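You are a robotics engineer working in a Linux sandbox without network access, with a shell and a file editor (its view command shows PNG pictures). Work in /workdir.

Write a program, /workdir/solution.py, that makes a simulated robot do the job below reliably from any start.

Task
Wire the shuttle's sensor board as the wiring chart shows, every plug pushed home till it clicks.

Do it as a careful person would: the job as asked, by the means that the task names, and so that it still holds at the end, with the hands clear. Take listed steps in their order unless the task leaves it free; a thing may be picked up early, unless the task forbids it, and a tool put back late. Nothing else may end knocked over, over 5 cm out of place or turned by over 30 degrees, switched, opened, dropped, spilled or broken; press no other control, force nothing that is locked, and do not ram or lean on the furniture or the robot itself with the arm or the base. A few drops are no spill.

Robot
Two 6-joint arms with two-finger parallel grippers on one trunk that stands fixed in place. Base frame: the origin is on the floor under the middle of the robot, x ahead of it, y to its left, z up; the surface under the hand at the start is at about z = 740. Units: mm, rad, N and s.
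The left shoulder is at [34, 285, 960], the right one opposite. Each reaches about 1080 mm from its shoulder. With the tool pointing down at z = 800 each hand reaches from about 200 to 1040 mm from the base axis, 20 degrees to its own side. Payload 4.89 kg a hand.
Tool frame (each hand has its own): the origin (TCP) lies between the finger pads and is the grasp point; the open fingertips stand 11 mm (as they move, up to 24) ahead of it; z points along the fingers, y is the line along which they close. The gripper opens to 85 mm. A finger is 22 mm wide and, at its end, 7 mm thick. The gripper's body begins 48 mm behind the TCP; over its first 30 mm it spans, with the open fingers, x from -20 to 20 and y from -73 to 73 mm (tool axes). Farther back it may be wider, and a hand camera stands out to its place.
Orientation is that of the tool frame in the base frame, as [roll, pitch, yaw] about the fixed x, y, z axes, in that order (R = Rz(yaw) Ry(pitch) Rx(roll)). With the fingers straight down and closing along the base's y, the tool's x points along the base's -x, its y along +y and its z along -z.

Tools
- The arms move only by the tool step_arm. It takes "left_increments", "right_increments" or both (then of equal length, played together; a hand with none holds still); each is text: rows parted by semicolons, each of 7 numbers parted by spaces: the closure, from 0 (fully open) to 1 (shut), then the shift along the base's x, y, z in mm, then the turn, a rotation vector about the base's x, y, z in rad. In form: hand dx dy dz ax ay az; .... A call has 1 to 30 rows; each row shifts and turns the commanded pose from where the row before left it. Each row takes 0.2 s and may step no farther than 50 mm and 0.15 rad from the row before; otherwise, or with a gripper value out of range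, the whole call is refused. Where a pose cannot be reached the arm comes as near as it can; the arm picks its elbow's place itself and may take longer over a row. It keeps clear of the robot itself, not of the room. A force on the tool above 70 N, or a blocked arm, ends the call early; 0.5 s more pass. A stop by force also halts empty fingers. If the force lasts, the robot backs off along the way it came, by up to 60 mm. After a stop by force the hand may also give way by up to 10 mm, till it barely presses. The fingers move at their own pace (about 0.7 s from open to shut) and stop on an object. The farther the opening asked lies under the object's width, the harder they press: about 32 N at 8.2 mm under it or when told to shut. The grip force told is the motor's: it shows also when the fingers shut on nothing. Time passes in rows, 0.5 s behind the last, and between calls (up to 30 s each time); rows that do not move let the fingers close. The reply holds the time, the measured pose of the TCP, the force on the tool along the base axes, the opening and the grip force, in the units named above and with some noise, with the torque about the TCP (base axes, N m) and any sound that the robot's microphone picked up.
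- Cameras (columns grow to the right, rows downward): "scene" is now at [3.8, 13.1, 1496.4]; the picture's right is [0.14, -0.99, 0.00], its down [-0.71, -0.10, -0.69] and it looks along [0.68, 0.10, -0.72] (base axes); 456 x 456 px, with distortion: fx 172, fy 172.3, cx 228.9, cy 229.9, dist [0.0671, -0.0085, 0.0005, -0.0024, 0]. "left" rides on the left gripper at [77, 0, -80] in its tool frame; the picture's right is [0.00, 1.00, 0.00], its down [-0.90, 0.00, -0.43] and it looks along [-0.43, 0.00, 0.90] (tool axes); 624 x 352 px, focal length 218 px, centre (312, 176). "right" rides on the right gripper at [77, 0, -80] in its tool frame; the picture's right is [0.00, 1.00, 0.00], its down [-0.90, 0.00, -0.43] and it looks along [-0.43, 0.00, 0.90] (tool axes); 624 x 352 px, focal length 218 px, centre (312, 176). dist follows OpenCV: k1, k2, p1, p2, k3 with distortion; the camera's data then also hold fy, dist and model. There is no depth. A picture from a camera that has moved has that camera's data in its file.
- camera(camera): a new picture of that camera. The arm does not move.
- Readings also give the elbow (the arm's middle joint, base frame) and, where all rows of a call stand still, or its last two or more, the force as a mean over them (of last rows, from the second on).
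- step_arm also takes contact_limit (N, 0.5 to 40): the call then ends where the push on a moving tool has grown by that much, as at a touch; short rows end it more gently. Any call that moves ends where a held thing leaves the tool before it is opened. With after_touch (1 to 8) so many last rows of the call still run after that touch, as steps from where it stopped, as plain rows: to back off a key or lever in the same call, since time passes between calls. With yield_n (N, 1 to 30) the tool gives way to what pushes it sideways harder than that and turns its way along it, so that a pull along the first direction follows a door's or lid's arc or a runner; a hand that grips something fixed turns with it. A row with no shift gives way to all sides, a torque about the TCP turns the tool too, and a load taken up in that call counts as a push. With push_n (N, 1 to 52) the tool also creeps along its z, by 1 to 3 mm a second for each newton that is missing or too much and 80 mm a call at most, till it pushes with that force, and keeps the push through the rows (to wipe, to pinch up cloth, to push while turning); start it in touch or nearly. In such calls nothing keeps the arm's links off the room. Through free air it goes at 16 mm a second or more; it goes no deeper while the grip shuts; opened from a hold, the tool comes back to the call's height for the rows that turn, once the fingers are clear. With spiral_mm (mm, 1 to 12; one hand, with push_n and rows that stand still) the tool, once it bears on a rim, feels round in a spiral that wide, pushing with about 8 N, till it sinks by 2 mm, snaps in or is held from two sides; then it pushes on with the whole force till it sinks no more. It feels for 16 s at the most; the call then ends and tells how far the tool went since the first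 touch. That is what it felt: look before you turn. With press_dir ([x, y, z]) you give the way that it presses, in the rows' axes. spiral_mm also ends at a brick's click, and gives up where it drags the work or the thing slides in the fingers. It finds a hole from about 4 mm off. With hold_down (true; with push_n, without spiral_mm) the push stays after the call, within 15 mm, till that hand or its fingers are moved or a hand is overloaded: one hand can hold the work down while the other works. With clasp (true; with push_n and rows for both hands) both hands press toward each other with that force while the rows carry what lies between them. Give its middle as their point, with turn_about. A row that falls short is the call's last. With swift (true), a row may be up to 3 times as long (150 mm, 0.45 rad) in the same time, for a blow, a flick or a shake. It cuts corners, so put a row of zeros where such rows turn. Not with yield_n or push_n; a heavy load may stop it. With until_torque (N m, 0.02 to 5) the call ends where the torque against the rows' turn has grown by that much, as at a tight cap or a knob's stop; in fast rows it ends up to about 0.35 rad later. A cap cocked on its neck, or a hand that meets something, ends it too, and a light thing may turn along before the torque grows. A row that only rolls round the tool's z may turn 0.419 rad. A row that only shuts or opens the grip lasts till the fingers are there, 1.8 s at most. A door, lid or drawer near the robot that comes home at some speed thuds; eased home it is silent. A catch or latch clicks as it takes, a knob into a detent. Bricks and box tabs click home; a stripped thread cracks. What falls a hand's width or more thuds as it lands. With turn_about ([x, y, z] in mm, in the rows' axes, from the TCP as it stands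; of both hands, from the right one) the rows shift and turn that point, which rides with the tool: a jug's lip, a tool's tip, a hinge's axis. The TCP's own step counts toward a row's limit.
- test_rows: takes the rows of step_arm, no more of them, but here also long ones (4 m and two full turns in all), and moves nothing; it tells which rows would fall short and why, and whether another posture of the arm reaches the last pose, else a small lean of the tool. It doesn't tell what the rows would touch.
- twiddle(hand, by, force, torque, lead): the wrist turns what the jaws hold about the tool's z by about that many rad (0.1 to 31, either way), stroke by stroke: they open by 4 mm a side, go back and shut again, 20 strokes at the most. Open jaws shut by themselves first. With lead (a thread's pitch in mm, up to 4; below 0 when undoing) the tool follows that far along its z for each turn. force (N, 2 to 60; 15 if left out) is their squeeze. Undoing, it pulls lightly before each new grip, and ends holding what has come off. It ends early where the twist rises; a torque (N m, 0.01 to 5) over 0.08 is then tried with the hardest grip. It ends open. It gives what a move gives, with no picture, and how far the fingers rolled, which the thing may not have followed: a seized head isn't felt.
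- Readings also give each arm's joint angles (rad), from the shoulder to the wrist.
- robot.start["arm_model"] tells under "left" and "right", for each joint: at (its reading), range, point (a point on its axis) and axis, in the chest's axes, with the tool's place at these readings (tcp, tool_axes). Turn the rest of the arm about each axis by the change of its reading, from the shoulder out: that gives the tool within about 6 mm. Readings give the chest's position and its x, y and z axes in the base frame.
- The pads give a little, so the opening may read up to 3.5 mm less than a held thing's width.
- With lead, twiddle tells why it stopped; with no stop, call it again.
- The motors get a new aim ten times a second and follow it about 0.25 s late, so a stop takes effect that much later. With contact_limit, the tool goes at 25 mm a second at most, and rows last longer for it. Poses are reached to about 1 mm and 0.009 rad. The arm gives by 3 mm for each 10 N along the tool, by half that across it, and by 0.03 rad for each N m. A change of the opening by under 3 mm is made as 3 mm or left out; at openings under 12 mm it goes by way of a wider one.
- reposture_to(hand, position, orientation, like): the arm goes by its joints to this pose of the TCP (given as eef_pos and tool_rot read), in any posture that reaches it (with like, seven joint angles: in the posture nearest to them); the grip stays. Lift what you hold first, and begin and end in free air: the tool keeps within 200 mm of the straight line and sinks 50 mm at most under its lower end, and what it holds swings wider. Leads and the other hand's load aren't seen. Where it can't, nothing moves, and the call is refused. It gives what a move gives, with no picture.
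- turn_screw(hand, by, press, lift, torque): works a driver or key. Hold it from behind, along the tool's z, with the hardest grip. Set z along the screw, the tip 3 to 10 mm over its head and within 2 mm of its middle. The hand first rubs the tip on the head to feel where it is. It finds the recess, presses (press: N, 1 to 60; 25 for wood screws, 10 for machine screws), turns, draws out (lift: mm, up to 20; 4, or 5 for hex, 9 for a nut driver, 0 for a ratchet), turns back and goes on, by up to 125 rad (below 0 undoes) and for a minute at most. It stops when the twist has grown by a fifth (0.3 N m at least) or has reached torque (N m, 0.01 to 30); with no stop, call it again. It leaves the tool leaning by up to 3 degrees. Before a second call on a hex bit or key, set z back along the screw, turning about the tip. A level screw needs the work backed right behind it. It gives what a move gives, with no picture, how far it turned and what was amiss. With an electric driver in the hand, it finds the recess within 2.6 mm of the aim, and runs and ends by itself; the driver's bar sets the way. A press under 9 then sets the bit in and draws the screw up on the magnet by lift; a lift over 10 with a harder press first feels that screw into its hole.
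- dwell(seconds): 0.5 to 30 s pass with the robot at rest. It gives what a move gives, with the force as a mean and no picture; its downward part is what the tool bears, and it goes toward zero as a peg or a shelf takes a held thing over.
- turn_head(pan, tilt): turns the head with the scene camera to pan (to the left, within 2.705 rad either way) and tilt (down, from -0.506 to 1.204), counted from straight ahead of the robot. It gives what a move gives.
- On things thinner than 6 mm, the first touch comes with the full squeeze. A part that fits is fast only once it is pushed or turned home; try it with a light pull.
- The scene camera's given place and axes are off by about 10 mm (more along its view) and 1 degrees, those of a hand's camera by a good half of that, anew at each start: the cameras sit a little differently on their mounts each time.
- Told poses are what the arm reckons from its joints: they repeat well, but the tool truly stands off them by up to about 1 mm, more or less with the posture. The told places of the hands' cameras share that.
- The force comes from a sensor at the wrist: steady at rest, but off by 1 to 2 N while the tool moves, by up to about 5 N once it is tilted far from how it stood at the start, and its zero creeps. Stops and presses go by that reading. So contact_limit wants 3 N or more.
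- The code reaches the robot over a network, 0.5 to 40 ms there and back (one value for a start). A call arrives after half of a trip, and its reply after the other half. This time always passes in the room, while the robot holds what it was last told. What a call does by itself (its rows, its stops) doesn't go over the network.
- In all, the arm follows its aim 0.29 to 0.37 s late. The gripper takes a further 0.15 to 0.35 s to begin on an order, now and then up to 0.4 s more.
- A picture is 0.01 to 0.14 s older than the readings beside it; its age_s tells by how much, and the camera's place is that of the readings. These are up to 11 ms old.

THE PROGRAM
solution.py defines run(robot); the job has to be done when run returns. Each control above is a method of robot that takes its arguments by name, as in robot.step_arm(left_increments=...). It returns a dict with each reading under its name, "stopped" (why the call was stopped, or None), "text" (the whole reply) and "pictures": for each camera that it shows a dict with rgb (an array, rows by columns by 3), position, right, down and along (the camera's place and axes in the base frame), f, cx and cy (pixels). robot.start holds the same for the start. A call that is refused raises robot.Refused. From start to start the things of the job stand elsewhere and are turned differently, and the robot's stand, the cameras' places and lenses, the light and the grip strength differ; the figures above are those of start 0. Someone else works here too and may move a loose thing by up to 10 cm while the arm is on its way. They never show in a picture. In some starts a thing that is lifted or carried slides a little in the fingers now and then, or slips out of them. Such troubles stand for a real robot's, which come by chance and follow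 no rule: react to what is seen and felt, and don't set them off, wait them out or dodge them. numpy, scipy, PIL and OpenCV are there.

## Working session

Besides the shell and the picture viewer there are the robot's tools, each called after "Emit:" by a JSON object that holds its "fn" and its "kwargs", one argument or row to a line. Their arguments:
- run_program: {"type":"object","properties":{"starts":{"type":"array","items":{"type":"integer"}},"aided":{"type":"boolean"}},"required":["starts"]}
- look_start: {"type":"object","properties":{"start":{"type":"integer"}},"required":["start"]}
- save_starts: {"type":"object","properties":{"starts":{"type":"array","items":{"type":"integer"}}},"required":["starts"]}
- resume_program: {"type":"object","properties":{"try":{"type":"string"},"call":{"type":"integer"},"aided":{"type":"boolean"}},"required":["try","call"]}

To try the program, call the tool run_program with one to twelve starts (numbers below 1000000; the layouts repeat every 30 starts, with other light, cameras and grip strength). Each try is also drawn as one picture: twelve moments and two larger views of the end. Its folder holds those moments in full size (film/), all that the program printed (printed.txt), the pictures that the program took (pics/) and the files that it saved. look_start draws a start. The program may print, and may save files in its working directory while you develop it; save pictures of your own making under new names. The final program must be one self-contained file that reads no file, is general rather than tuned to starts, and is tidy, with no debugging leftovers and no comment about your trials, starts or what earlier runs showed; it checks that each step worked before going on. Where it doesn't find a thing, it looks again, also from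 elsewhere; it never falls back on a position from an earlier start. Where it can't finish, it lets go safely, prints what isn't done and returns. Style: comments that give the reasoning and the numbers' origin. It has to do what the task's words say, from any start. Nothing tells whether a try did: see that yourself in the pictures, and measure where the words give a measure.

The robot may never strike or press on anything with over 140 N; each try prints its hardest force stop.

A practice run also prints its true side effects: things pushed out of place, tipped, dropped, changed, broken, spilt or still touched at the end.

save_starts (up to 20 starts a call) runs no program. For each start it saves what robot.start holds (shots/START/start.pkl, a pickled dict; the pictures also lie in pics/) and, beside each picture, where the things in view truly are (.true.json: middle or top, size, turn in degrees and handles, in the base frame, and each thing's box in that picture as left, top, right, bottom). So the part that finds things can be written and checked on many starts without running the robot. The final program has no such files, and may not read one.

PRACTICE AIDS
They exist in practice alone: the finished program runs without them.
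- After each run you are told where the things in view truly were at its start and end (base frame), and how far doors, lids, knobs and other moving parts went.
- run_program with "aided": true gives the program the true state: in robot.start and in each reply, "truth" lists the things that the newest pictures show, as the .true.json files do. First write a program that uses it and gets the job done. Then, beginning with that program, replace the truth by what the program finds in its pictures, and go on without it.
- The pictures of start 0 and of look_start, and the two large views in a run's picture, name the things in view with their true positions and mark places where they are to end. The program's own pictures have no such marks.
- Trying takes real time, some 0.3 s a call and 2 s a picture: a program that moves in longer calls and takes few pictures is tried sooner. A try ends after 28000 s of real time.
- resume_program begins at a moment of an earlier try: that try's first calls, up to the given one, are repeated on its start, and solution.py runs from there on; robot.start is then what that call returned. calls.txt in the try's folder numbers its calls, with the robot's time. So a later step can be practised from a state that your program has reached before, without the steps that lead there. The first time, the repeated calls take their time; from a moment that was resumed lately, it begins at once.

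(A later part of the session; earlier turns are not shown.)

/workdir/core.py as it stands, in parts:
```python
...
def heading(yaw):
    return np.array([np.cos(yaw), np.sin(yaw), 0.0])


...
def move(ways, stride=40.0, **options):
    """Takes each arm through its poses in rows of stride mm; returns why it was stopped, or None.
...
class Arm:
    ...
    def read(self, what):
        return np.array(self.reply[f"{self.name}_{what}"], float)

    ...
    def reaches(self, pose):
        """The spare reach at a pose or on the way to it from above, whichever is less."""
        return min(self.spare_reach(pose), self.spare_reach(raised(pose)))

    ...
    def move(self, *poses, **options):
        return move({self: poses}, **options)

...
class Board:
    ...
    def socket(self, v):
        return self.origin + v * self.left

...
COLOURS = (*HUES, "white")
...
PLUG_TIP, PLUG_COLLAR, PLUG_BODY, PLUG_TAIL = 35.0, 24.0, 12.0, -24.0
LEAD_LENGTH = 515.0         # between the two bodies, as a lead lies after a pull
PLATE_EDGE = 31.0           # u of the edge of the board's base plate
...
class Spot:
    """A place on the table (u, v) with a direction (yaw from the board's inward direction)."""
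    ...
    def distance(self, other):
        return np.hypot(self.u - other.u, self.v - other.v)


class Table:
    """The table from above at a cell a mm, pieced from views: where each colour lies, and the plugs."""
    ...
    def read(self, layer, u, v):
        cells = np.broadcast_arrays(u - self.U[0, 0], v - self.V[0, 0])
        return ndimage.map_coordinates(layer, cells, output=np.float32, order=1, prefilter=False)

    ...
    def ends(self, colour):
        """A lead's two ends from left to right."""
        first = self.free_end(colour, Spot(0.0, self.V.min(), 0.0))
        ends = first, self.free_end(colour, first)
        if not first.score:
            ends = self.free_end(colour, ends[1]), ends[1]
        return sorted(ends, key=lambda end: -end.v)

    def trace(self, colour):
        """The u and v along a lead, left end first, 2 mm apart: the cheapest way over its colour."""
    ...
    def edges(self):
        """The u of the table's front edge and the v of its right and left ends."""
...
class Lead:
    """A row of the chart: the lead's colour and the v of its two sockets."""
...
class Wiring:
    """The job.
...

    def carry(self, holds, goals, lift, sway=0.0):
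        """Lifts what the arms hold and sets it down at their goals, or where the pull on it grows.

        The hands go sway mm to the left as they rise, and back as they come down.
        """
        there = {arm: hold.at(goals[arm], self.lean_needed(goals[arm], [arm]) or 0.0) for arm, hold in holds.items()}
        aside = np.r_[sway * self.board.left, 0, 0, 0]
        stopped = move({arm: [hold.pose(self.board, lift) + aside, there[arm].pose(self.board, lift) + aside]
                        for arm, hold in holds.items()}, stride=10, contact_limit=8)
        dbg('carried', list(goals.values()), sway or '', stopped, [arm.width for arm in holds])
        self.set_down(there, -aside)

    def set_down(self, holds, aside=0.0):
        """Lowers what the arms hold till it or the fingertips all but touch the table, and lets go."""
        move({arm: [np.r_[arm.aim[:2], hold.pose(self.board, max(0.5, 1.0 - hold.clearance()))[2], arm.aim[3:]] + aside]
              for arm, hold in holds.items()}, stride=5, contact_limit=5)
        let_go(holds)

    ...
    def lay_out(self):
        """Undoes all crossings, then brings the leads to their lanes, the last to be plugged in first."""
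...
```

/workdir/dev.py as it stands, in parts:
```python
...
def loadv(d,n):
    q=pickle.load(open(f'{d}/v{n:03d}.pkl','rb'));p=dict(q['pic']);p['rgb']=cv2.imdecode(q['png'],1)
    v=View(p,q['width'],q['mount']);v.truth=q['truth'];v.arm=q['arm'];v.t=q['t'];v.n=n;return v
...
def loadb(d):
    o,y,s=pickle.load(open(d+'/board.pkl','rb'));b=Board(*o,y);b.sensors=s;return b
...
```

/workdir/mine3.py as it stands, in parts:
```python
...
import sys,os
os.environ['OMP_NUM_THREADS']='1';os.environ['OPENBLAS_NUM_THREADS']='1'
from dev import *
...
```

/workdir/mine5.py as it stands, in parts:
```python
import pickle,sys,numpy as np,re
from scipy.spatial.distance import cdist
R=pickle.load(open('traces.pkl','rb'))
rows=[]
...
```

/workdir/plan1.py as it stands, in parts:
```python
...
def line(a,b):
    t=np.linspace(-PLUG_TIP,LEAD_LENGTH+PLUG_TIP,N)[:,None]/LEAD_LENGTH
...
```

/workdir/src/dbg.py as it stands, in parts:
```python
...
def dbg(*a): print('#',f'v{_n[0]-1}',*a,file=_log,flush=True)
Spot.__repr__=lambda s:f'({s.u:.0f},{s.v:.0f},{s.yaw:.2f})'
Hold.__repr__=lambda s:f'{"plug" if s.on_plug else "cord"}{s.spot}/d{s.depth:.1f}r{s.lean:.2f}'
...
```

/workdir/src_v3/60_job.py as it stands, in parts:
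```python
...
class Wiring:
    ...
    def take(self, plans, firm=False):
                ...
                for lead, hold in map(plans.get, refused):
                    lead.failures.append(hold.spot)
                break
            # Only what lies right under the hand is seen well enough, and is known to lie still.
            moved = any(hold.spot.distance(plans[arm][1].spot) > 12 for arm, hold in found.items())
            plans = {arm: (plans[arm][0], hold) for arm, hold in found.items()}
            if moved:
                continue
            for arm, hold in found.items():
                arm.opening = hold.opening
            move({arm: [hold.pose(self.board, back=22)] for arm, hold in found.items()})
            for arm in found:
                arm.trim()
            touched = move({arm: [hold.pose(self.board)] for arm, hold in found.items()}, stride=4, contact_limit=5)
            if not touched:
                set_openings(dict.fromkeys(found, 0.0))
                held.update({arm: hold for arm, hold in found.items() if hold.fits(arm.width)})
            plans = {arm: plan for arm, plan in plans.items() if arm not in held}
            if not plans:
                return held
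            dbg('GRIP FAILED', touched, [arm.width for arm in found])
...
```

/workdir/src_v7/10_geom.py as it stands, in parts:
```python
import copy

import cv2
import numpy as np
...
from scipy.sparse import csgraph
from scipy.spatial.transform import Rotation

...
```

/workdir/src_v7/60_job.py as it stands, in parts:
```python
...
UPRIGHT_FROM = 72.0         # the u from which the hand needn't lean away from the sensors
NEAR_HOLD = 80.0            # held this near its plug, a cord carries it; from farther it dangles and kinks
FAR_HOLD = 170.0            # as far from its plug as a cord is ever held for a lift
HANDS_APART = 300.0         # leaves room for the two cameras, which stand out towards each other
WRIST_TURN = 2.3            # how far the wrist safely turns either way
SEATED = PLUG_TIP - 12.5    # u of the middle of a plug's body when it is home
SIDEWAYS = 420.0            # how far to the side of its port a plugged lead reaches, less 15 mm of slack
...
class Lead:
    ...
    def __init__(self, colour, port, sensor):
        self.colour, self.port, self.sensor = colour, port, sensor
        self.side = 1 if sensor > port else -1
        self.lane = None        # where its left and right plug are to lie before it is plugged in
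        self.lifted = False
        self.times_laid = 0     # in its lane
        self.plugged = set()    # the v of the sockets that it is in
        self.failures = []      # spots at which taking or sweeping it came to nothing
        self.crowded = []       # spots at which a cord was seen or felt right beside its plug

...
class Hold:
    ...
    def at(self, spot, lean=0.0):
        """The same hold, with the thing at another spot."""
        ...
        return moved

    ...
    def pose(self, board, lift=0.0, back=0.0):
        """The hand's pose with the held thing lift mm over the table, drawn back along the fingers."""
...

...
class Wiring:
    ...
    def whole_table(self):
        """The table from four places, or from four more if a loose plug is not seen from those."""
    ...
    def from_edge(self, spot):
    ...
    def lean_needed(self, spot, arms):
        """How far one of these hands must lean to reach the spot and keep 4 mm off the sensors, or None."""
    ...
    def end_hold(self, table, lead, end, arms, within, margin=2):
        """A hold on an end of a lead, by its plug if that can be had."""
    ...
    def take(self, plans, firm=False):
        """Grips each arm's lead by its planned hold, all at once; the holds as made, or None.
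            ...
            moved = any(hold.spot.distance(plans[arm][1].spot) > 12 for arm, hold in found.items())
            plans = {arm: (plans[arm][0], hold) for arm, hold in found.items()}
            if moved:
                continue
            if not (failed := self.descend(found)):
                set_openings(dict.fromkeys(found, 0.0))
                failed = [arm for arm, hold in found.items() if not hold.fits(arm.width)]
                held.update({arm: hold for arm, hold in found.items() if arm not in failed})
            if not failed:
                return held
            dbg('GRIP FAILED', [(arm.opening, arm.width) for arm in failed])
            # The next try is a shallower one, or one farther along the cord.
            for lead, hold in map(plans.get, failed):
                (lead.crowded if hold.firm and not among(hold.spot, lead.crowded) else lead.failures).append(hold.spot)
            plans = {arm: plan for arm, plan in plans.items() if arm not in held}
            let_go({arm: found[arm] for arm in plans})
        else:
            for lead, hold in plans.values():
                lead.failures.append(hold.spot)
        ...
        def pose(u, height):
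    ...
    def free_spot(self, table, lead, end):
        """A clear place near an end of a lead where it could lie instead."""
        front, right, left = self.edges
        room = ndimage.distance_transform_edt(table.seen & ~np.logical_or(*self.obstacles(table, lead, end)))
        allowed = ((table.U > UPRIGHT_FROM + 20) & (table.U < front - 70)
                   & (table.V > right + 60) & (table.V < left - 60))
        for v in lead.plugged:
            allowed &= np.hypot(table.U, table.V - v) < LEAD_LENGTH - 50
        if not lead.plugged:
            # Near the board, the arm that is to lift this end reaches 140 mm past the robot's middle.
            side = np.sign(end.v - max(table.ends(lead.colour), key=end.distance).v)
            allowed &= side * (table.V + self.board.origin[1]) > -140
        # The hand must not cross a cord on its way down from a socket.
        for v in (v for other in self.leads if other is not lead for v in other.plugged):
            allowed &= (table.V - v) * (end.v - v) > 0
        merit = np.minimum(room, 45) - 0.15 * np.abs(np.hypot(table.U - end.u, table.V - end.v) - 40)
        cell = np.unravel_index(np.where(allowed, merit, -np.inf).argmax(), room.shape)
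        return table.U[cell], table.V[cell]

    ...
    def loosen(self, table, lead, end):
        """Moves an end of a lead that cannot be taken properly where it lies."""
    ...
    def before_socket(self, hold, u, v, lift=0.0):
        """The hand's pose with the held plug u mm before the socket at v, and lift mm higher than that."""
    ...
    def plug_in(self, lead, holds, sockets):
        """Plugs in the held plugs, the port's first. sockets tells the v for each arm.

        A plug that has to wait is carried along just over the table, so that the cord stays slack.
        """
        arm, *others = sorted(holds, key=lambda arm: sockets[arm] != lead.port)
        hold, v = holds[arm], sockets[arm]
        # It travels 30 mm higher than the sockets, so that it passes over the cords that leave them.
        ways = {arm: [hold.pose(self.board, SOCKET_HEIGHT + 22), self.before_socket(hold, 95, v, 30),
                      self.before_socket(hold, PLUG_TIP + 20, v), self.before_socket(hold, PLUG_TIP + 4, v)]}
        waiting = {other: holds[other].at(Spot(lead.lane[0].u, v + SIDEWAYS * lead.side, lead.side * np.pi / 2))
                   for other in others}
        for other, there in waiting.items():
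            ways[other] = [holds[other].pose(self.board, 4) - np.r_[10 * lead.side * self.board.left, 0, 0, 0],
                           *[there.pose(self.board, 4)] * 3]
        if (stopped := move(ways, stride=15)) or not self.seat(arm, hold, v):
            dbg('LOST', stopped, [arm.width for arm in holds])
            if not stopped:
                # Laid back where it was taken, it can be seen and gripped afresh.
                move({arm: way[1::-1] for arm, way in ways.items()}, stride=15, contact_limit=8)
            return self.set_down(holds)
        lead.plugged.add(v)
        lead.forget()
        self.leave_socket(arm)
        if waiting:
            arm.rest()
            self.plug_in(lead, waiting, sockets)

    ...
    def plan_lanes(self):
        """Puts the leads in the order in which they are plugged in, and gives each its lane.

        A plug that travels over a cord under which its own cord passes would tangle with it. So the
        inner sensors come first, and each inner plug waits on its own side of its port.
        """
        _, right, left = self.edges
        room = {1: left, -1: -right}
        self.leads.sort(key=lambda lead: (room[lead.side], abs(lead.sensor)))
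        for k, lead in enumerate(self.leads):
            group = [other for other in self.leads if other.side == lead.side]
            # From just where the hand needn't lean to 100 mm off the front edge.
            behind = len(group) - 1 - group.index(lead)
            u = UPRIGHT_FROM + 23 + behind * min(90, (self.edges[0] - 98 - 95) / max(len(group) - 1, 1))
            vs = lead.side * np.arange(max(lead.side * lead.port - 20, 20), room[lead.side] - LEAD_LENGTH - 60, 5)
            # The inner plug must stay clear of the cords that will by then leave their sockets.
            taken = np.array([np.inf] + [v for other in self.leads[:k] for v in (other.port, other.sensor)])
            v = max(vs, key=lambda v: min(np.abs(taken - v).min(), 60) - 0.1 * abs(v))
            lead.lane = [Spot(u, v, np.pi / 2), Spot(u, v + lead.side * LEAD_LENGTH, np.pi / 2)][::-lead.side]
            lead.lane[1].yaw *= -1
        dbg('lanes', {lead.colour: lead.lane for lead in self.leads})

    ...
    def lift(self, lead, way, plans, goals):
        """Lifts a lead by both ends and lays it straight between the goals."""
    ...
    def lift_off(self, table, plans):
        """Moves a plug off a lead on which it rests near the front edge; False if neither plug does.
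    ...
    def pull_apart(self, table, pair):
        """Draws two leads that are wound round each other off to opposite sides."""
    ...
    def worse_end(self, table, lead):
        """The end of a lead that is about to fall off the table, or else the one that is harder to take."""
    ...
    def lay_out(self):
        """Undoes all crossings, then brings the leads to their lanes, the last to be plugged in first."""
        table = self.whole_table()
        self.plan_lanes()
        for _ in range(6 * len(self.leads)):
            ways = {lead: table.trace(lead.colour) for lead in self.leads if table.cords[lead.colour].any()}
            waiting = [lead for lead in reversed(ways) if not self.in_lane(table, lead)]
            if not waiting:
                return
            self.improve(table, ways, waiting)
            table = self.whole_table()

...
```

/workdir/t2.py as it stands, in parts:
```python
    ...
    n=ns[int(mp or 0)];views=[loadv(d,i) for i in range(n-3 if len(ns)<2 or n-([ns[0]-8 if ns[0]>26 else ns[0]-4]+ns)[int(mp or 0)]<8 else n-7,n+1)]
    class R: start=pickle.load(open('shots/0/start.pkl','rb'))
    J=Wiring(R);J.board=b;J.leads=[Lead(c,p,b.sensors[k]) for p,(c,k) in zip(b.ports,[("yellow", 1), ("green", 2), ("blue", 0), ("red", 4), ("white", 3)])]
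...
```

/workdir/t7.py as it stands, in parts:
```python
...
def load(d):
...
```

```bash
cd /workdir && cat > src/55_order.py <<'E'


# ---------------------------------------------------------------- the order of the lifts

COURSE_POINTS = 41          # some 15 mm apart, so the third from either end lies on a plug's body
ROLL = 45.0                 # how far a nudged lead goes on average: about one turn of its plugs
LIFT_COST = 0.003           # what any lift counts for, against 1 for a lead lost over the edge


def course(ends, way=((), ())):
    """Evenly spaced points (u, v) from the tip of one plug to that of the other, along a way or straight."""
    points = np.c_[ends[0].at(PLUG_TIP), way, ends[1].at(PLUG_TIP)]
    length = np.r_[0, np.cumsum(np.hypot(*np.diff(points)))]
    return np.array([np.interp(np.linspace(0, length[-1], COURSE_POINTS), length, x) for x in points]).T


class Order:
    """Seeks the sequence of lifts that is least likely to send a lead rolling off the table.

    Places are numbered: first where each lead lies now, then each one's lane, then the spare places.
    """

    def __init__(self, courses, front):
        courses = np.array(courses)
        # From each place to each other: the least distance of the whole lead, and of its plugs.
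        gap, grip = np.empty((2, len(courses), len(courses)))
        for k, other in enumerate(courses):
            distances = cdist(courses.reshape(-1, 2), other).min(1).reshape(len(courses), -1)
            gap[:, k], grip[:, k] = distances.min(1), distances[:, [2, -3]].min(1)
        # The fingers stand out 19 mm from a plug's axis, and a cord's waves 12 mm from its course.
        self.nudge = 0.01 + np.maximum(np.interp(grip, [18, 28, 42], [0.4, 0.12, 0]), np.interp(gap, [10, 24], [0.35, 0]))
        # Laid on another lead it would trap that, and right beside one its plug could not be had again.
        self.clash = np.interp(gap, [8, 16], [0.15, 0]) + np.interp(grip, [14, 24], [0.1, 0])
        # Half of the nudged leads roll forward. One that rolls against the board is merely hard to take.
        self.loss = (0.5 * np.exp((courses[:, :, 0].max(1) - front) / ROLL)
                     + 0.03 * np.exp(np.minimum(PLATE_EDGE - courses[:, :, 0].min(1), 0) / ROLL))
        self.passes_on = 0.5 * np.exp(-gap / ROLL) * (1 - np.eye(len(courses)))

    def lift_costs(self, place, others):
        """The cost of a lift from one place to each of the places, with the other leads at theirs."""
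        danger = 0.01 + self.loss[others] + self.passes_on[np.ix_(others, others)] @ self.loss[others]
        nudges = self.nudge[:, others]
        return (nudges[place] + nudges) @ danger + self.clash[:, others].sum(1) + nudges.sum(1) * self.loss

    def first_lift(self, done, under, tolls, first):
        """The lead to lift now and its place: the start of the best sequence that a beam search finds.

        For each lead, done tells whether it lies in its lane, under which leads lie over it, and tolls
        what a lift of it counts for. The sequence begins with one of first.
        """
        count = len(done)
        leads = range(count)
        # Of the spare places that block the same lanes, only the best needs following up.
        blocked = (self.clash[count:2 * count] > 0) | (self.nudge[count:2 * count] > 0.15)
        kinds = np.r_[-1 - np.arange(2 * count), 2 ** np.arange(count) @ blocked[:, 2 * count:]]
        groups = [np.flatnonzero(kinds == kind) for kind in set(kinds[2 * count:])]

        def waiting(places):
            return [k for k in leads if places[k] != count + k and not (done[k] and places[k] == k)]

        def outlook(state):
            cost, places, _ = state
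            left = waiting(places)
            return cost + sum(2 * tolls[k] + 0.05 * self.loss[places[k]] + LIFT_COST * (blocked[k, places].sum() - blocked[k, places[k]])
                              for k in left)

        beam, best = [(0.0, list(leads), None)], (np.inf, None, None)
        while beam:
            states = {}
            for cost, places, opening in beam:
                for k in (k for k in (leads if opening else first) if places[k] != count + k):
                    costs = cost + tolls[k] + self.lift_costs(places[k], places[:k] + places[k + 1:])
                    costs += 0.3 * sum(places[k] == k and places[upper] == upper for upper in under[k])
                    # A lead is parked once at most on its way.
                    for place in [count + k] + [group[costs[group].argmin()] for group in groups if places[k] == k]:
                        after = places[:k] + [place] + places[k + 1:]
                        if costs[place] < states.get(key := tuple(kinds[after]), best)[0]:
                            states[key] = costs[place], after, opening or (k, place)
            best = min([best] + [state for state in states.values() if not waiting(state[1])], key=lambda state: state[0])
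            beam = sorted((state for state in states.values() if state[0] < best[0]), key=outlook)[:200]
        dbg('plan', round(100 * best[0], 1))
        return best[2]
E
python3 - <<'E'
import re
p='/workdir/src/10_geom.py';s=open(p).read()
s=s.replace("from scipy.spatial.transform import Rotation","from scipy.spatial.distance import cdist\nfrom scipy.spatial.transform import Rotation");open(p,'w').write(s)
p='/workdir/src/60_job.py';s=open(p).read()
def rep(a,b,n=1):
    global s
    assert s.count(a)==n,(s.count(a),a);s=s.replace(a,b)
def cut(a,b,new):
    global s
    i=s.index(a);j=s.index(b,i);s=s[:i]+new+s[j:]
rep('''        self.lifted = False
        self.times_laid = 0     # in its lane
''','''        self.lifts = 0
        self.times_laid = 0     # in its lane
        self.kinked = False     # by a hold on its cord
''')
rep('''            if not failed:
                return held
''','''            for arm, hold in found.items():
                plans[arm][0].kinked |= arm in held and not hold.on_plug
            if not failed:
                return held
''')
cut('''        allowed = ((table.U > UPRIGHT_FROM + 20)''','''        return table.U[cell]''','''        wants = [(table.U > UPRIGHT_FROM + 20) & (table.U < front - 70) & (table.V > right + 60) & (table.V < left - 60)]
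        wants += [np.hypot(table.U, table.V - v) < LEAD_LENGTH - 50 for v in lead.plugged]
        if not lead.plugged:
            side = np.sign(end.v - max(table.ends(lead.colour), key=end.distance).v)
            wants.append(side * (table.V + self.board.origin[1]) > -PAST_MIDDLE)
        # The hand must not cross a cord on its way down from a socket.
        wants += [(table.V - v) * (end.v - v) > 0 for other in self.leads if other is not lead for v in other.plugged]
        merit = np.minimum(room, 45) - 0.15 * np.abs(np.hypot(table.U - end.u, table.V - end.v) - 40)
        # Where not all of that can be had, the first want counts most.
        cell = np.unravel_index((merit + 1000 * (np.sum(wants, axis=0) + 9 * wants[0])).argmax(), room.shape)
''')
rep('''WRIST_TURN = 2.3 ''','''PAST_MIDDLE = 140.0         # how far past the robot's middle an arm reaches, near the board
WRIST_TURN = 2.3 ''')
rep('''Spot(lead.lane[0].u, v + SIDEWAYS''','''Spot(lead.lane[lead.side > 0].u, v + SIDEWAYS''')
cut('''            # From just where the hand needn't lean''','''            vs = lead.side * np.arange''','''            # From just where the hand needn't lean to 100 mm off the front edge.
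            behind = len(group) - 1 - group.index(lead)
            u = UPRIGHT_FROM + 23 + behind * min(80, (self.edges[0] - 98 - 95) / max(len(group) - 1, 1))
''')
cut('''            lead.lane = [Spot(u, v, np.pi / 2)''','''        dbg('lanes\'''','''            # The outer plug lies beyond the board's end, so it can keep farther from the front edge.
            lead.lane = laid_out(*[u - 30, u][::lead.side], v + lead.side * LEAD_LENGTH / 2)
''')
cut('''    @staticmethod
    def in_lane''','''    def lift(self''','''    def plan_spare_places(self):
        """Straight and slanting places all over the table, at which both hands could let go upright."""
        front, right, left = self.edges
        half, y = LEAD_LENGTH / 2, self.board.origin[1]
        middles = np.linspace(max(right + 60 + half, -y - PAST_MIDDLE - half), min(left - 60 - half, PAST_MIDDLE + half - y), 7)
        us = np.arange(UPRIGHT_FROM + 4, front - 55, 10)
        places = [laid_out(u, other, v) for k, u in enumerate(us) for other in us[k % 3::3] if abs(other - u) < 70
                  for v in middles]
        self.spare_places = [ends for ends in places
                             if all(self.lean_needed(end, [arm]) == 0 for arm, end in zip(self.arms, ends))]

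    @staticmethod
    def in_lane(table, lead):
        """Whether a lead lies in its lane, or has shown that it will not stay there."""
        plugs = table.plugs[lead.colour]
        return len(plugs) == 2 and (lead.times_laid >= 3 or not lead.kinked and all(
            abs(plug.u - goal.u) < 30 and abs(plug.v - goal.v) < 15 for plug, goal in zip(plugs, lead.lane)))

    def lift_holds(self, table, lead, goals, within):
        """Each arm's plan to hold a lead within so many mm of its end, or None."""
        holds = [self.end_hold(table, lead, end, [arm], within) for arm, end in zip(self.arms, table.ends(lead.colour))]
        if not all(holds) or holds[0].spot.distance(holds[1].spot) < HANDS_APART:
            return None
        for hold, goal in zip(holds, goals):
            # Turned the long way round, an end would put a loop in its cord.
            if abs(hold.spot.yaw - goal.yaw) > np.pi:
                hold.flip = np.pi
        return {arm: (lead, hold) for arm, hold in zip(self.arms, holds)}

''')
rep('''        lead.lifted = True
''','''        lead.lifts += 1
''')
rep('''        # The sagging middle and a dangling plug have''','''        if lead.kinked and not beyond.any():
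            # A kinked lead springs off to one side when it is let go. A pull of some 7 N takes the kink out:
            # the cord is taut at 7 mm over its length on the table, and the arms give by 2 mm a newton.
            lead.kinked = False
            holds = self.stretch(holds, goals)
        # The sagging middle and a dangling plug have''')
cut('''    def improve(self''','''    def lay_out''','''    def crossings(self, table, ways):
        """The pairs (upper, lower) of leads that cross; both ways round for two that cannot be lifted apart."""
        pairs = set()
        for upper, lower in itertools.permutations(ways, 2):
            way = ways[lower]
            # A plain crossing covers 2 to 8 points of the lower one's way. Wound leads run on together.
            covered = table.covered(lower.colour, upper.colour, way)
            # An end that is pinned down within 130 mm swings when it is freed, which it must not at the edge.
            pinned = any(self.from_edge(end) < 60 and table.covered(lower.colour, upper.colour, near) > 1.0
                         for end, near in zip(table.ends(lower.colour), (way[:, :65], way[:, -65:])))
            if covered > 1.0:
                dbg('covers', upper.colour, lower.colour, round(float(covered), 1), 'pinned' * pinned)
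                pairs |= {(upper, lower), (lower, upper)} if covered > 9 or pinned else {(upper, lower)}
        return pairs

    def improve(self, table, leads):
        """Makes the next move that brings these leads towards their lanes."""
        ways = {lead: table.trace(lead.colour) for lead in leads}
        crossings = self.crossings(table, ways)
        under = [[k for k, upper in enumerate(leads) if (upper, lead) in crossings] for lead in leads]
        falling = [k for k, lead in enumerate(leads) if not under[k] and min(map(self.from_edge, table.ends(lead.colour))) < 25]
        places = [lead.lane for lead in leads] + self.spare_places
        order = Order([course(table.ends(lead.colour), ways[lead]) for lead in leads] + [course(ends) for ends in places],
                      self.edges[0])
        # Each lift that a lead has had makes the next one dearer, so that none is sent to and fro.
        k, place = order.first_lift([self.in_lane(table, lead) for lead in leads], under,
                                    [LIFT_COST * (1 + lead.lifts / 2) for lead in leads], falling or range(len(leads)))
        lead, goals = leads[k], places[place - len(leads)]
        dbg('next', lead.colour, 'lane' if goals is lead.lane else goals, 'falling' * bool(falling))
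        # The end of a lead that crosses another must not be dragged free, so there a far hold has to do.
        urgent = falling or any(k in uppers for uppers in under)
        if under[k]:
            self.pull_apart(table, (lead, leads[under[k][0]]))
        elif not (plans := self.lift_holds(table, lead, goals, FAR_HOLD if urgent else NEAR_HOLD)):
            self.loosen(table, lead, self.worse_end(table, lead))
        elif not self.lift_off(table, plans):
            self.lift(lead, ways[lead], plans, goals)

''')
cut('''        self.plan_lanes()
        for _ in range(6''','''            table = self.whole_table()

    # ---''','''        self.plan_lanes()
        self.plan_spare_places()
        for _ in range(6 * len(self.leads)):
            leads = [lead for lead in self.leads if table.cords[lead.colour].any()]
            if all(self.in_lane(table, lead) for lead in leads):
                return
            self.improve(table, leads)
''')
rep('''        """Undoes all crossings, then brings the leads to their lanes, the last to be plugged in first."""''','''        """Brings the leads to their lanes, with a fresh look after each move."""''')
rep('''                if hold and hold.firm and not hold.flip and arm.reaches(self.before_socket(hold, SEATED, sockets[arm])) > 14:
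''','''                if (hold and hold.firm and not hold.flip and arm.reaches(hold.pose(self.board)) > 8
                        and arm.reaches(self.before_socket(hold, SEATED, sockets[arm])) > 14):
''')
rep('''class Hold:
''','''def laid_out(u_left, u_right, v):
    """The left and the right plug of a straight lead with its middle at v."""
    slant = np.arcsin((u_left - u_right) / LEAD_LENGTH)
    half = LEAD_LENGTH / 2 * np.cos(slant)
    return [Spot(u_left, v + half, slant + np.pi / 2), Spot(u_right, v - half, slant - np.pi / 2)]


class Hold:
''')
rep('''        self.board, self.edges, self.leads = None, None, []
''','''        self.board, self.edges, self.leads, self.spare_places = None, None, [], []
''')
open(p,'w').write(s)
p='/workdir/src/10_geom.py';s=open(p).read()
s=s.replace("import copy\n","import copy\nimport itertools\n");open(p,'w').write(s)
E
grep -n "stretch" -B8 -A8 src/60_job.py | sed -n 30,80p; grep '^#' runs/033_start46/log.txt | cut -c1-150 | head -16
```

```text
553-        if beyond.any():
554-            beyond *= max(LEAD_LENGTH - (at[1] - at[0]) + 10, 0) / beyond.sum()
555-        goals = {arm: Spot(*goal.at(-back), goal.yaw) for arm, goal, back in zip(self.arms, goals, beyond)}
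556-        if lead.kinked and not beyond.any():
557-            # A kinked lead springs off to one side when it is let go. A pull of some 7 N takes the kink out:
558-            # the cord is taut at 7 mm over its length on the table, and the arms give by 2 mm a newton.
559-            lead.kinked = False
560:            holds = self.stretch(holds, goals)
561-        # The sagging middle and a dangling plug have to pass over the other leads. The stiff cord holds
562-        # that plug some 45 mm out; the hands move to above it, so that it neither drags nor curls under.
563-        self.carry(holds, goals, max(80, beyond.max() + 40), sway=np.maximum(beyond - 45, 0) @ [1, -1])
564-
565-    def lift_off(self, table, plans):
566-        """Moves a plug off a lead on which it rests near the front edge; False if neither plug does.
567-
568-        The grip alone can set that lead rolling, so the other hand holds it and draws it straight.
# v-1 lanes {'yellow': [(185,575,1.57), (185,60,-1.57)], 'blue': [(95,535,1.57), (95,20,-1.57)], 'green': [(205,-60,1.57), (205,-575,-1.57)], 'white':
# v-1 F0 [ 1.   0.6 -0.3] [-0.3  1.2 -1.1]
# v-1 0 516.9 [ 1.1  0.5 -0.2] [-0.1  1.  -1.1] 15.6 15.6
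# v-1 1 518.9 [ 1.1  0.7 -0.3] [-0.1  1.5 -1.3] 15.6 15.6
# v-1 2 520.9 [1.  0.3 0. ] [-0.1  1.5 -1.3] 15.6 15.6
# v-1 3 522.7 [ 1.1  0.1 -0.2] [ 0.   1.8 -1.2] 15.6 15.6
# v-1 4 524.4 [ 1.  -0.8 -0.4] [ 0.1  2.5 -1. ] 15.6 15.6
# v-1 5 525.9 [ 1.1 -2.1 -0.2] [-0.4  4.1 -1.1] 15.6 15.6
# v-1 6 527.2 [ 1.1 -3.2 -0.4] [-0.1  5.  -1.1] 15.6 15.6
# v-1 7 528.4 [ 1.1 -4.5 -0.2] [-0.2  6.1 -1.2] 15.6 15.6
# v-1 8 528.8 [ 1.1 -5.5 -0.3] [-0.2  7.3 -1.3] 15.6 15.6
# v-1 9 529.9 [ 1.1 -6.5 -0.1] [-0.2  8.6 -1.3] 15.6 15.6
# v3 map 0 {'r': [(94,-135,1.51), (98,-652,-1.54)], 'y': [(59,148,1.52), (55,-362,-1.47)], 'g': [(210,-58,1.53), (209,-575,-1.53)], 'b': [(229,580,1.4
```

```bash
cd /workdir && python3 - <<'E'
p='/workdir/src/60_job.py';s=open(p).read()
def rep(a,b,n=1):
    global s
    assert s.count(a)==n,(s.count(a),a);s=s.replace(a,b)
def cut(a,b,new):
    global s
    i=s.index(a);j=s.index(b,i);s=s[:i]+new+s[j:]
cut('''        if lead.kinked and not beyond.any():''','''        # The sagging middle''','''        # A kinked lead springs off to one side when it is let go. Drawn 20 mm longer than it lies,
        # it is pulled with some 7 N, which takes the kink out.
        stretch = 10.0 * (lead.kinked and not beyond.any())
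        lead.kinked &= not stretch
''')
rep('''        self.carry(holds, goals, max(80, beyond.max() + 40), sway=np.maximum(beyond - 45, 0) @ [1, -1])''',
'''        self.carry(holds, goals, max(80, beyond.max() + 40), np.maximum(beyond - 45, 0) @ [1, -1], stretch)''')
rep('''    def carry(self, holds, goals, lift, sway=0.0):''','''    def carry(self, holds, goals, lift, sway=0.0, stretch=0.0):''')
rep('''        The hands go sway mm to the left as they rise, and back as they come down.
''','''        The hands go sway mm to the left as they rise, and back as they come down. Before that, each
        draws its end out by stretch for a moment.
''')
rep('''        self.set_down(there, -aside)
''','''        if stretch and not stopped:
            move({arm: [arm.aim + np.r_[stretch * heading(self.board.yaw + goals[arm].yaw), 0, 0, 0]] * 3 + [arm.aim]
                  for arm in holds}, stride=2)
            dbg('stretched')
        self.set_down(there, -aside)
''')
rep('''        return pairs

''','''        # What lies over one of two such leads holds down the other as well.
        return pairs | {(upper, partner) for upper, lower in pairs for partner in ways
                        if partner is not upper and {(lower, partner), (partner, lower)} <= pairs}

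''')
open(p,'w').write(s)
E
./build.sh src/dbg.py; cat > sim1.py <<'E'
# closed loop of the lay-out on painted tables
import sys,time,os
os.environ['OPENBLAS_NUM_THREADS']='1'
from dev import *
import core
out=[]
core.dbg=lambda *a:out.append(a);core.dbg_table=lambda t:None
Spot.__repr__=lambda s:f'{s.u:.0f},{s.v:.0f}'
R=pickle.load(open('traces.pkl','rb'));first={}
for run in R[::-1]:
    if run: first.setdefault(int(run[0]['d'].split('start')[1])%30,run[0])
rng=np.random.default_rng(0)
class Rb: start=pickle.load(open('shots/0/start.pkl','rb'))
def paint(J,W,order):
    T=Table.__new__(Table);b=J.board
    T.plate=(T.U<PLATE_EDGE+4)&(T.V<b.sensors[0]+68)&(T.V>b.sensors[-1]-68);T.seen=np.ones(T.U.shape,bool)
    T.plugs={};lab=np.zeros(T.U.shape,np.uint8)
    for c in order:
        w=W[c];mk=lambda p,q:Spot(*p,np.arctan2(p[1]-q[1],q[0]-p[0]),1.0)
        T.plugs[c]=[mk(w[0],w[8]),mk(w[-1],w[-9])]
        cv2.polylines(lab,[np.c_[w[:,1]+800,w[:,0]+130].round().astype(np.int32)],False,COLOURS.index(c)+1,4)
        for p in T.plugs[c]: cv2.line(lab,*[(int(p.at(a)[1]+800),int(p.at(a)[0]+130)) for a in (-6,4)],COLOURS.index(c)+1,15)
    T.shares={c:cv2.GaussianBlur((lab==k+1).astype(np.float32),(0,0),1) for k,c in enumerate(COLOURS)};T.cords={c:x>.33 for c,x in T.shares.items()}
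    return T
for k in map(int,sys.argv[1:]):
    a=first[k];J=Wiring(Rb);J.board=b=loadb(a['d']);J.edges=a['edges']
    J.leads=[Lead(c,p,b.sensors[i]) for p,(c,i) in zip(b.ports,[("yellow", 1), ("green", 2), ("blue", 0), ("red", 4), ("white", 3)])]
    W={c:np.array([np.interp(np.linspace(0,1,200),np.linspace(0,1,w.shape[1]),x) for x in w]).T for c,w in a['ways'].items()}
    t=np.linspace(0,1,200);order=list(W)
    wave={c:np.clip(w[:,0]-np.polyval(np.polyfit(t,w[:,0],2),t),-14,14)*np.minimum(1,np.minimum(t,1-t)*10) for c,w in W.items()}
    n=[0];cur={}
    def whole():
        n[0]+=1
        if n[0]==1: return Table(b,[loadv(a['d'],j) for j in range(a['views'][0],a['views'][1]+1)],J.edges)
        return paint(J,W,order)
    for _ in range(3):
        for (u,l),x in a['cov'].items():
            if x>1 and x>a['cov'][l,u] and order.index(u)<order.index(l): order.remove(u);order.append(u)
    def take(plans,firm=False):
        cur.clear();cur.update(plans)
        for l,h in plans.values(): l.kinked|=not h.on_plug
        return {x:h for x,(l,h) in plans.items()}
    def lay(c,p,q):
        W[c]=np.array(p)+t[:,None]*(np.array(q)-p);W[c][:,0]+=wave[c]*rng.choice([-1,1])+np.interp(t,[0,1],rng.normal(0,4,2));order.remove(c);order.append(c)
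    def carry(h,g,l,sway=0,stretch=0):
        ls=[cur[x][0] for x in h];G=list(g.values());out.append(('S',)) if stretch else 0
        if len(ls)==2 and ls[0] is ls[1]:
            d=np.array([G[0].u-G[1].u,G[0].v-G[1].v]);m=np.array([G[0].u+G[1].u,G[0].v+G[1].v])/2;d*=257/np.linalg.norm(d);return lay(ls[0].colour,m+d,m-d)
        for x,ld in zip(h,ls):
            w=W[ld.colour];s=h[x].spot;left=np.hypot(*(w[0]-[s.u,s.v]))<np.hypot(*(w[-1]-[s.u,s.v]));e,o=(w[0],w[-1]) if left else (w[-1],w[0])
            e=e+[g[x].u-s.u,g[x].v-s.v];o=e+(o-e)*515/np.linalg.norm(o-e);lay(ld.colour,*((e,o) if left else (o,e)))
    def sweep(s):
        out.append(('SWEEP',));c=min(W,key=lambda c:np.hypot(*(W[c]-[s.u,s.v]).T).min());p,q=W[c][0].copy(),W[c][-1].copy();(p if abs(p[1]-s.v)<abs(q[1]-s.v) else q)[0]=80;lay(c,p,q)
    J.take,J.carry,J.sweep,J.whole_table=take,carry,sweep,whole;J.arm_for=lambda *p:max(J.arms,key=lambda arm: min(map(arm.reaches, p)))
    out.clear();t0=time.time();J.lay_out();s=''
    for o in out:
        if o[0]=='next': s+=f' {o[1][0]}'+('' if o[2]=='lane' else f'({o[2][0].u:.0f},{o[2][1].u:.0f}|{o[2][0].v:.0f})')+o[3][:1].upper()
        elif o[0]=='plan': s+=f' [{o[1]:.0f}]'
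        elif o[0]=='covers': s+=' P!' if o[4] else ''
        elif o[0]!='lanes': s+=':'+o[0][:6].upper()
    print(k,'y0',round(b.origin[1]),n[0]-1,'steps',f'{(time.time()-t0)/n[0]:.1f}s',len(J.spare_places),s,flush=True)
E
(python3 sim1.py 16 17 23 26 21 25 5 > /tmp/a.txt 2>&1 & python3 sim1.py 24 27 14 22 18 0 6 > /tmp/b.txt 2>&1; wait); cat /tmp/a.txt /tmp/b.txt
```

```text
16 y0 -60 12 steps 2.0s 487  [14] b(226,226|594) [10] b(226,226|594) [11] b(226,226|594) [10] b(226,226|594) [12] b(226,226|594) [12] g(116,116|594) [10] y(76,76|482) [10] r [5] w [4] g [3] y [2] b
17 y0 91 30 steps 2.7s 487  P! [60] w(166,166|-158) P! [53] g(96,126|564) P! [53] w(126,126|-158) P! [53] g(176,176|-158) P! [53] g(176,176|-158) P! [54] g(176,176|-158) P! [54] g(176,176|-158) P! [54] g(176,176|-158) P! [55] g(176,176|-158) P! [55] w(126,126|-158) P! [55] w(126,126|-158) P! [56] w(126,126|-158) P! [56] w(126,126|-158) P! [56] w(126,126|-158) P! [56] w(126,126|-158) P! [57] g(176,176|-158) P! [57] g(176,176|-158) P! [57] g(96,126|564) P! [58] g(176,176|-158) P! [58] g(176,176|-158) P! [58] g(176,176|-158) P! [59] w(126,126|-158) P! [59] g(96,126|564) P! [59] g(96,126|564) P! [59] g(96,126|564) P! [60] g(96,126|564) P! [60] y(76,76|-158) P! [60] w(126,126|-158) P! [60] w(126,126|-158) P! [61] w(126,126|-158)
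23 y0 -60 30 steps 2.5s 487  [44] b(226,226|594) [45] w(216,216|-80) [43] r(146,146|594) [42] w(166,166|-80) [42] b(196,196|594) [42] r(216,216|-80) [43] r(146,146|594) [43] r(216,216|-80) [43] r(146,146|594) [43] r(216,216|-80) [44] r(146,146|594) [44] r(216,216|-80) [44] r(146,146|594) [44] r(216,216|-80) [45] r(146,146|594) [45] r(216,216|-80) [46] r(146,146|594) [46] b(196,196|594) [46] r(216,216|-80) [46] w(116,146|594) [46] r(166,166|-80) [47] r(166,166|-80) [47] w(146,146|594) [47] w(146,146|594) [48] w(146,146|594) [48] w(146,146|594) [48] w(146,146|594) [48] w(146,146|594) [49] w(146,146|594) [49] w(146,146|594)
26 y0 90 10 steps 2.2s 487  [53] r(176,176|445) [16] b(216,216|565) [14] r(226,226|-158) [12] w(166,166|-158) [9] y [6] g(96,126|565) [5] r [4] w [3] g [1] b
21 y0 89 8 steps 2.2s 487  [22] w [14] b(226,226|566) [9] r(206,206|-157) [7] g(96,126|566) [5] y [4] r [2] g [1] b
25 y0 40 9 steps 2.2s 486  [22] w [21] y(116,146|594) [16] r(196,196|594) [6] b(186,186|-156) [5] g(106,76|-156) [4] b [3] g [2] r [1] y
5 y0 89 30 steps 2.9s 487  [57] b(236,236|566) [46] r(226,226|-158) [44] w(156,126|-158) [42] r(176,176|566) [42] b(226,226|-158) [43] b(226,226|-158) [43] b(226,226|-158) [43] r(176,176|566) [44] r(176,176|566) [44] w(156,126|-158):S [44] w(156,126|-158) [44] w(156,126|-158) [45] w(156,126|-158) [45] w(156,126|-158) [45] w(156,126|-158) [46] w(156,126|-158) [48] r(206,206|566) [48] r(206,206|566) [49] r(206,206|566) [49] r(206,206|566) [49] r(206,206|566) [50] r(206,206|566) [49] b(166,166|566) [49] r(216,216|566) [50] r(216,216|566) [50] r(216,216|566) [50] r(216,216|566) [51] r(216,216|566) [51] r(216,216|566) [51] b(186,186|-158)
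24 y0 40 30 steps 3.1s 556  [44] r(206,206|469) [38] w(126,126|-157) [38] b(116,116|469) [38] r(166,166|594) [39] b(116,116|469) [39] b(116,116|469) [40] b(116,116|469) [40] r(166,166|594) [40] r(166,166|594) [40] b(116,116|469) [40] r(166,166|594) [40] b(116,116|469) [40] r(166,166|594) [41] r(166,166|594) [41] b(116,116|469) [41] r(166,166|594) [41] b(116,116|469) [42] b(116,116|469) [42] b(116,116|469) [42] w(126,126|-157) [43] w(126,126|-157) [43] w(126,126|-157) [43] b(116,116|469) [43] r(166,166|594) [44] r(166,166|594) [44] r(166,166|594) [44] b(116,116|469) [44] b(116,116|469) [45] b(116,116|469) [45] r(166,166|594)
27 y0 -11 30 steps 2.6s 487  [56] b(246,246|-9) [47] r(166,166|473) [44] b(216,216|593) [45] y(106,76|593) [39] r:S [40] y [40] b(76,76|593) [39] y(166,166|473) [39] y(166,166|473) [41] y [41] b(76,76|593) [41] b(76,76|593) [41] b(76,76|593) [42] b(76,76|593) [42] r(196,196|473) [42] r(196,196|473) [42] r(196,196|473) [42] r [43] y(166,166|473) [43] y(166,166|473) [44] y(166,166|473) [42] r(206,206|593) [42] r [42] y(166,166|473) [43] y [43] y [43] b(76,76|593) [43] b(76,76|593) [44] b(76,76|593) [44] b(76,76|593)
14 y0 40 30 steps 2.6s 486  [8] r [6] w [5] b(86,116|593) [5] g:LOOSEN:SWEEP [7] g:LOOSEN:SWEEP [6] g:LOOSEN [40] w(156,156|-157) [40] y(146,146|468) [38] y(146,146|468) [39] y(146,146|468) [39] y(146,146|468) [39] w(146,146|-157) [40] w(146,146|-157) [40] y(146,146|468) [40] y(146,146|468) [41] y(146,146|468) [41] w(146,146|-157) [41] w(146,146|-157) [42] w(146,146|-157) [42] w(146,146|-157) [42] y(146,146|468) [42] w(146,146|-157) [43] y(146,146|468) [43] y(146,146|468) [43] w(146,146|-157) [43] w(146,146|-157) [43] y(146,146|468) [44] y(146,146|468) [44] w(146,146|-157) [44] w(146,146|-157)
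22 y0 141 30 steps 2.7s 487  [16] b(236,206|-150) [14] r(176,176|514) [13] w(166,136|-150):LOOSEN:SWEEP [44] g(166,166|-150) [42] b(106,136|514) [42] g(166,166|-150) [42] g(166,166|-150) [43] g(166,166|-150) [44] g(166,166|-150) [44] g(166,166|-150) [43] b(126,126|514) [45] g(166,166|-150) [45] g(166,166|-150) [44] b(126,126|514) [44] b(126,126|514) [44] b(126,126|514) [44] g(166,166|-150) [45] g(166,166|-150) [45] r(226,226|-150) [45] r(226,226|-150) [46] r(166,166|514) [46] g(166,166|-150) [47] g(166,166|-150) [46] r(226,226|-150) [46] r(226,226|-150) [47] r(226,226|-150) [47] r(166,166|514) [48] g(166,166|-150) [48] g(166,166|-150) [48] r(226,226|-150)
18 y0 40 30 steps 2.8s 486  [19] g(106,106|594):LIFT O [43] b(216,216|594) [43] b(216,216|594) [44] b(216,216|594) [44] b(216,216|594) [44] b(216,216|594) [42] b [40] g(216,216|594):LOOSEN [106] y(216,216|594) [106] y(216,216|594) [106] y(216,216|594) [107] y(216,216|594) [107] y(216,216|594) [107] y(216,216|594) [108] y(216,216|594) [108] y(216,216|594) [108] b(76,76|469) [108] y(216,216|594) [108] y(216,216|594) [109] y(216,216|594) [109] y(216,216|594) [109] y(216,216|594) [110] y(216,216|594) [110] y(216,216|594) [110] y(216,216|594) [111] b(86,86|343) [111] b(86,86|343) [111] b(86,86|343) [112] b(86,86|343) [112] b(86,86|343)
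0 y0 39 6 steps 2.0s 486  [8] g(126,126|593) [7] b [4] r [3] w [2] g [1] y
6 y0 40 30 steps 2.8s 486  [59] r(196,196|593) [17] w(106,136|468) [10] b(226,226|-156) [9] w [8] y(126,126|593):LOOSEN:SWEEP [40] b(126,126|593) [41] r(176,176|593) [41] b(126,126|593) [41] r(176,176|593) [42] r(176,176|593) [42] r(176,176|593) [42] r(176,176|593) [42] r(176,176|593) [43] r(176,176|593) [43] r(176,176|593) [43] r(176,176|593) [44] r(176,176|593) [44] r(176,176|593) [44] r(176,176|593) [44] r(176,176|593) [45] r(176,176|593) [45] r(176,176|593) [45] r(176,176|593) [46] r(176,176|593) [46] r(176,176|593) [46] r(176,176|593) [47] r(176,176|593) [47] r(176,176|593) [47] r(176,176|593) [48] r(176,176|593)
```

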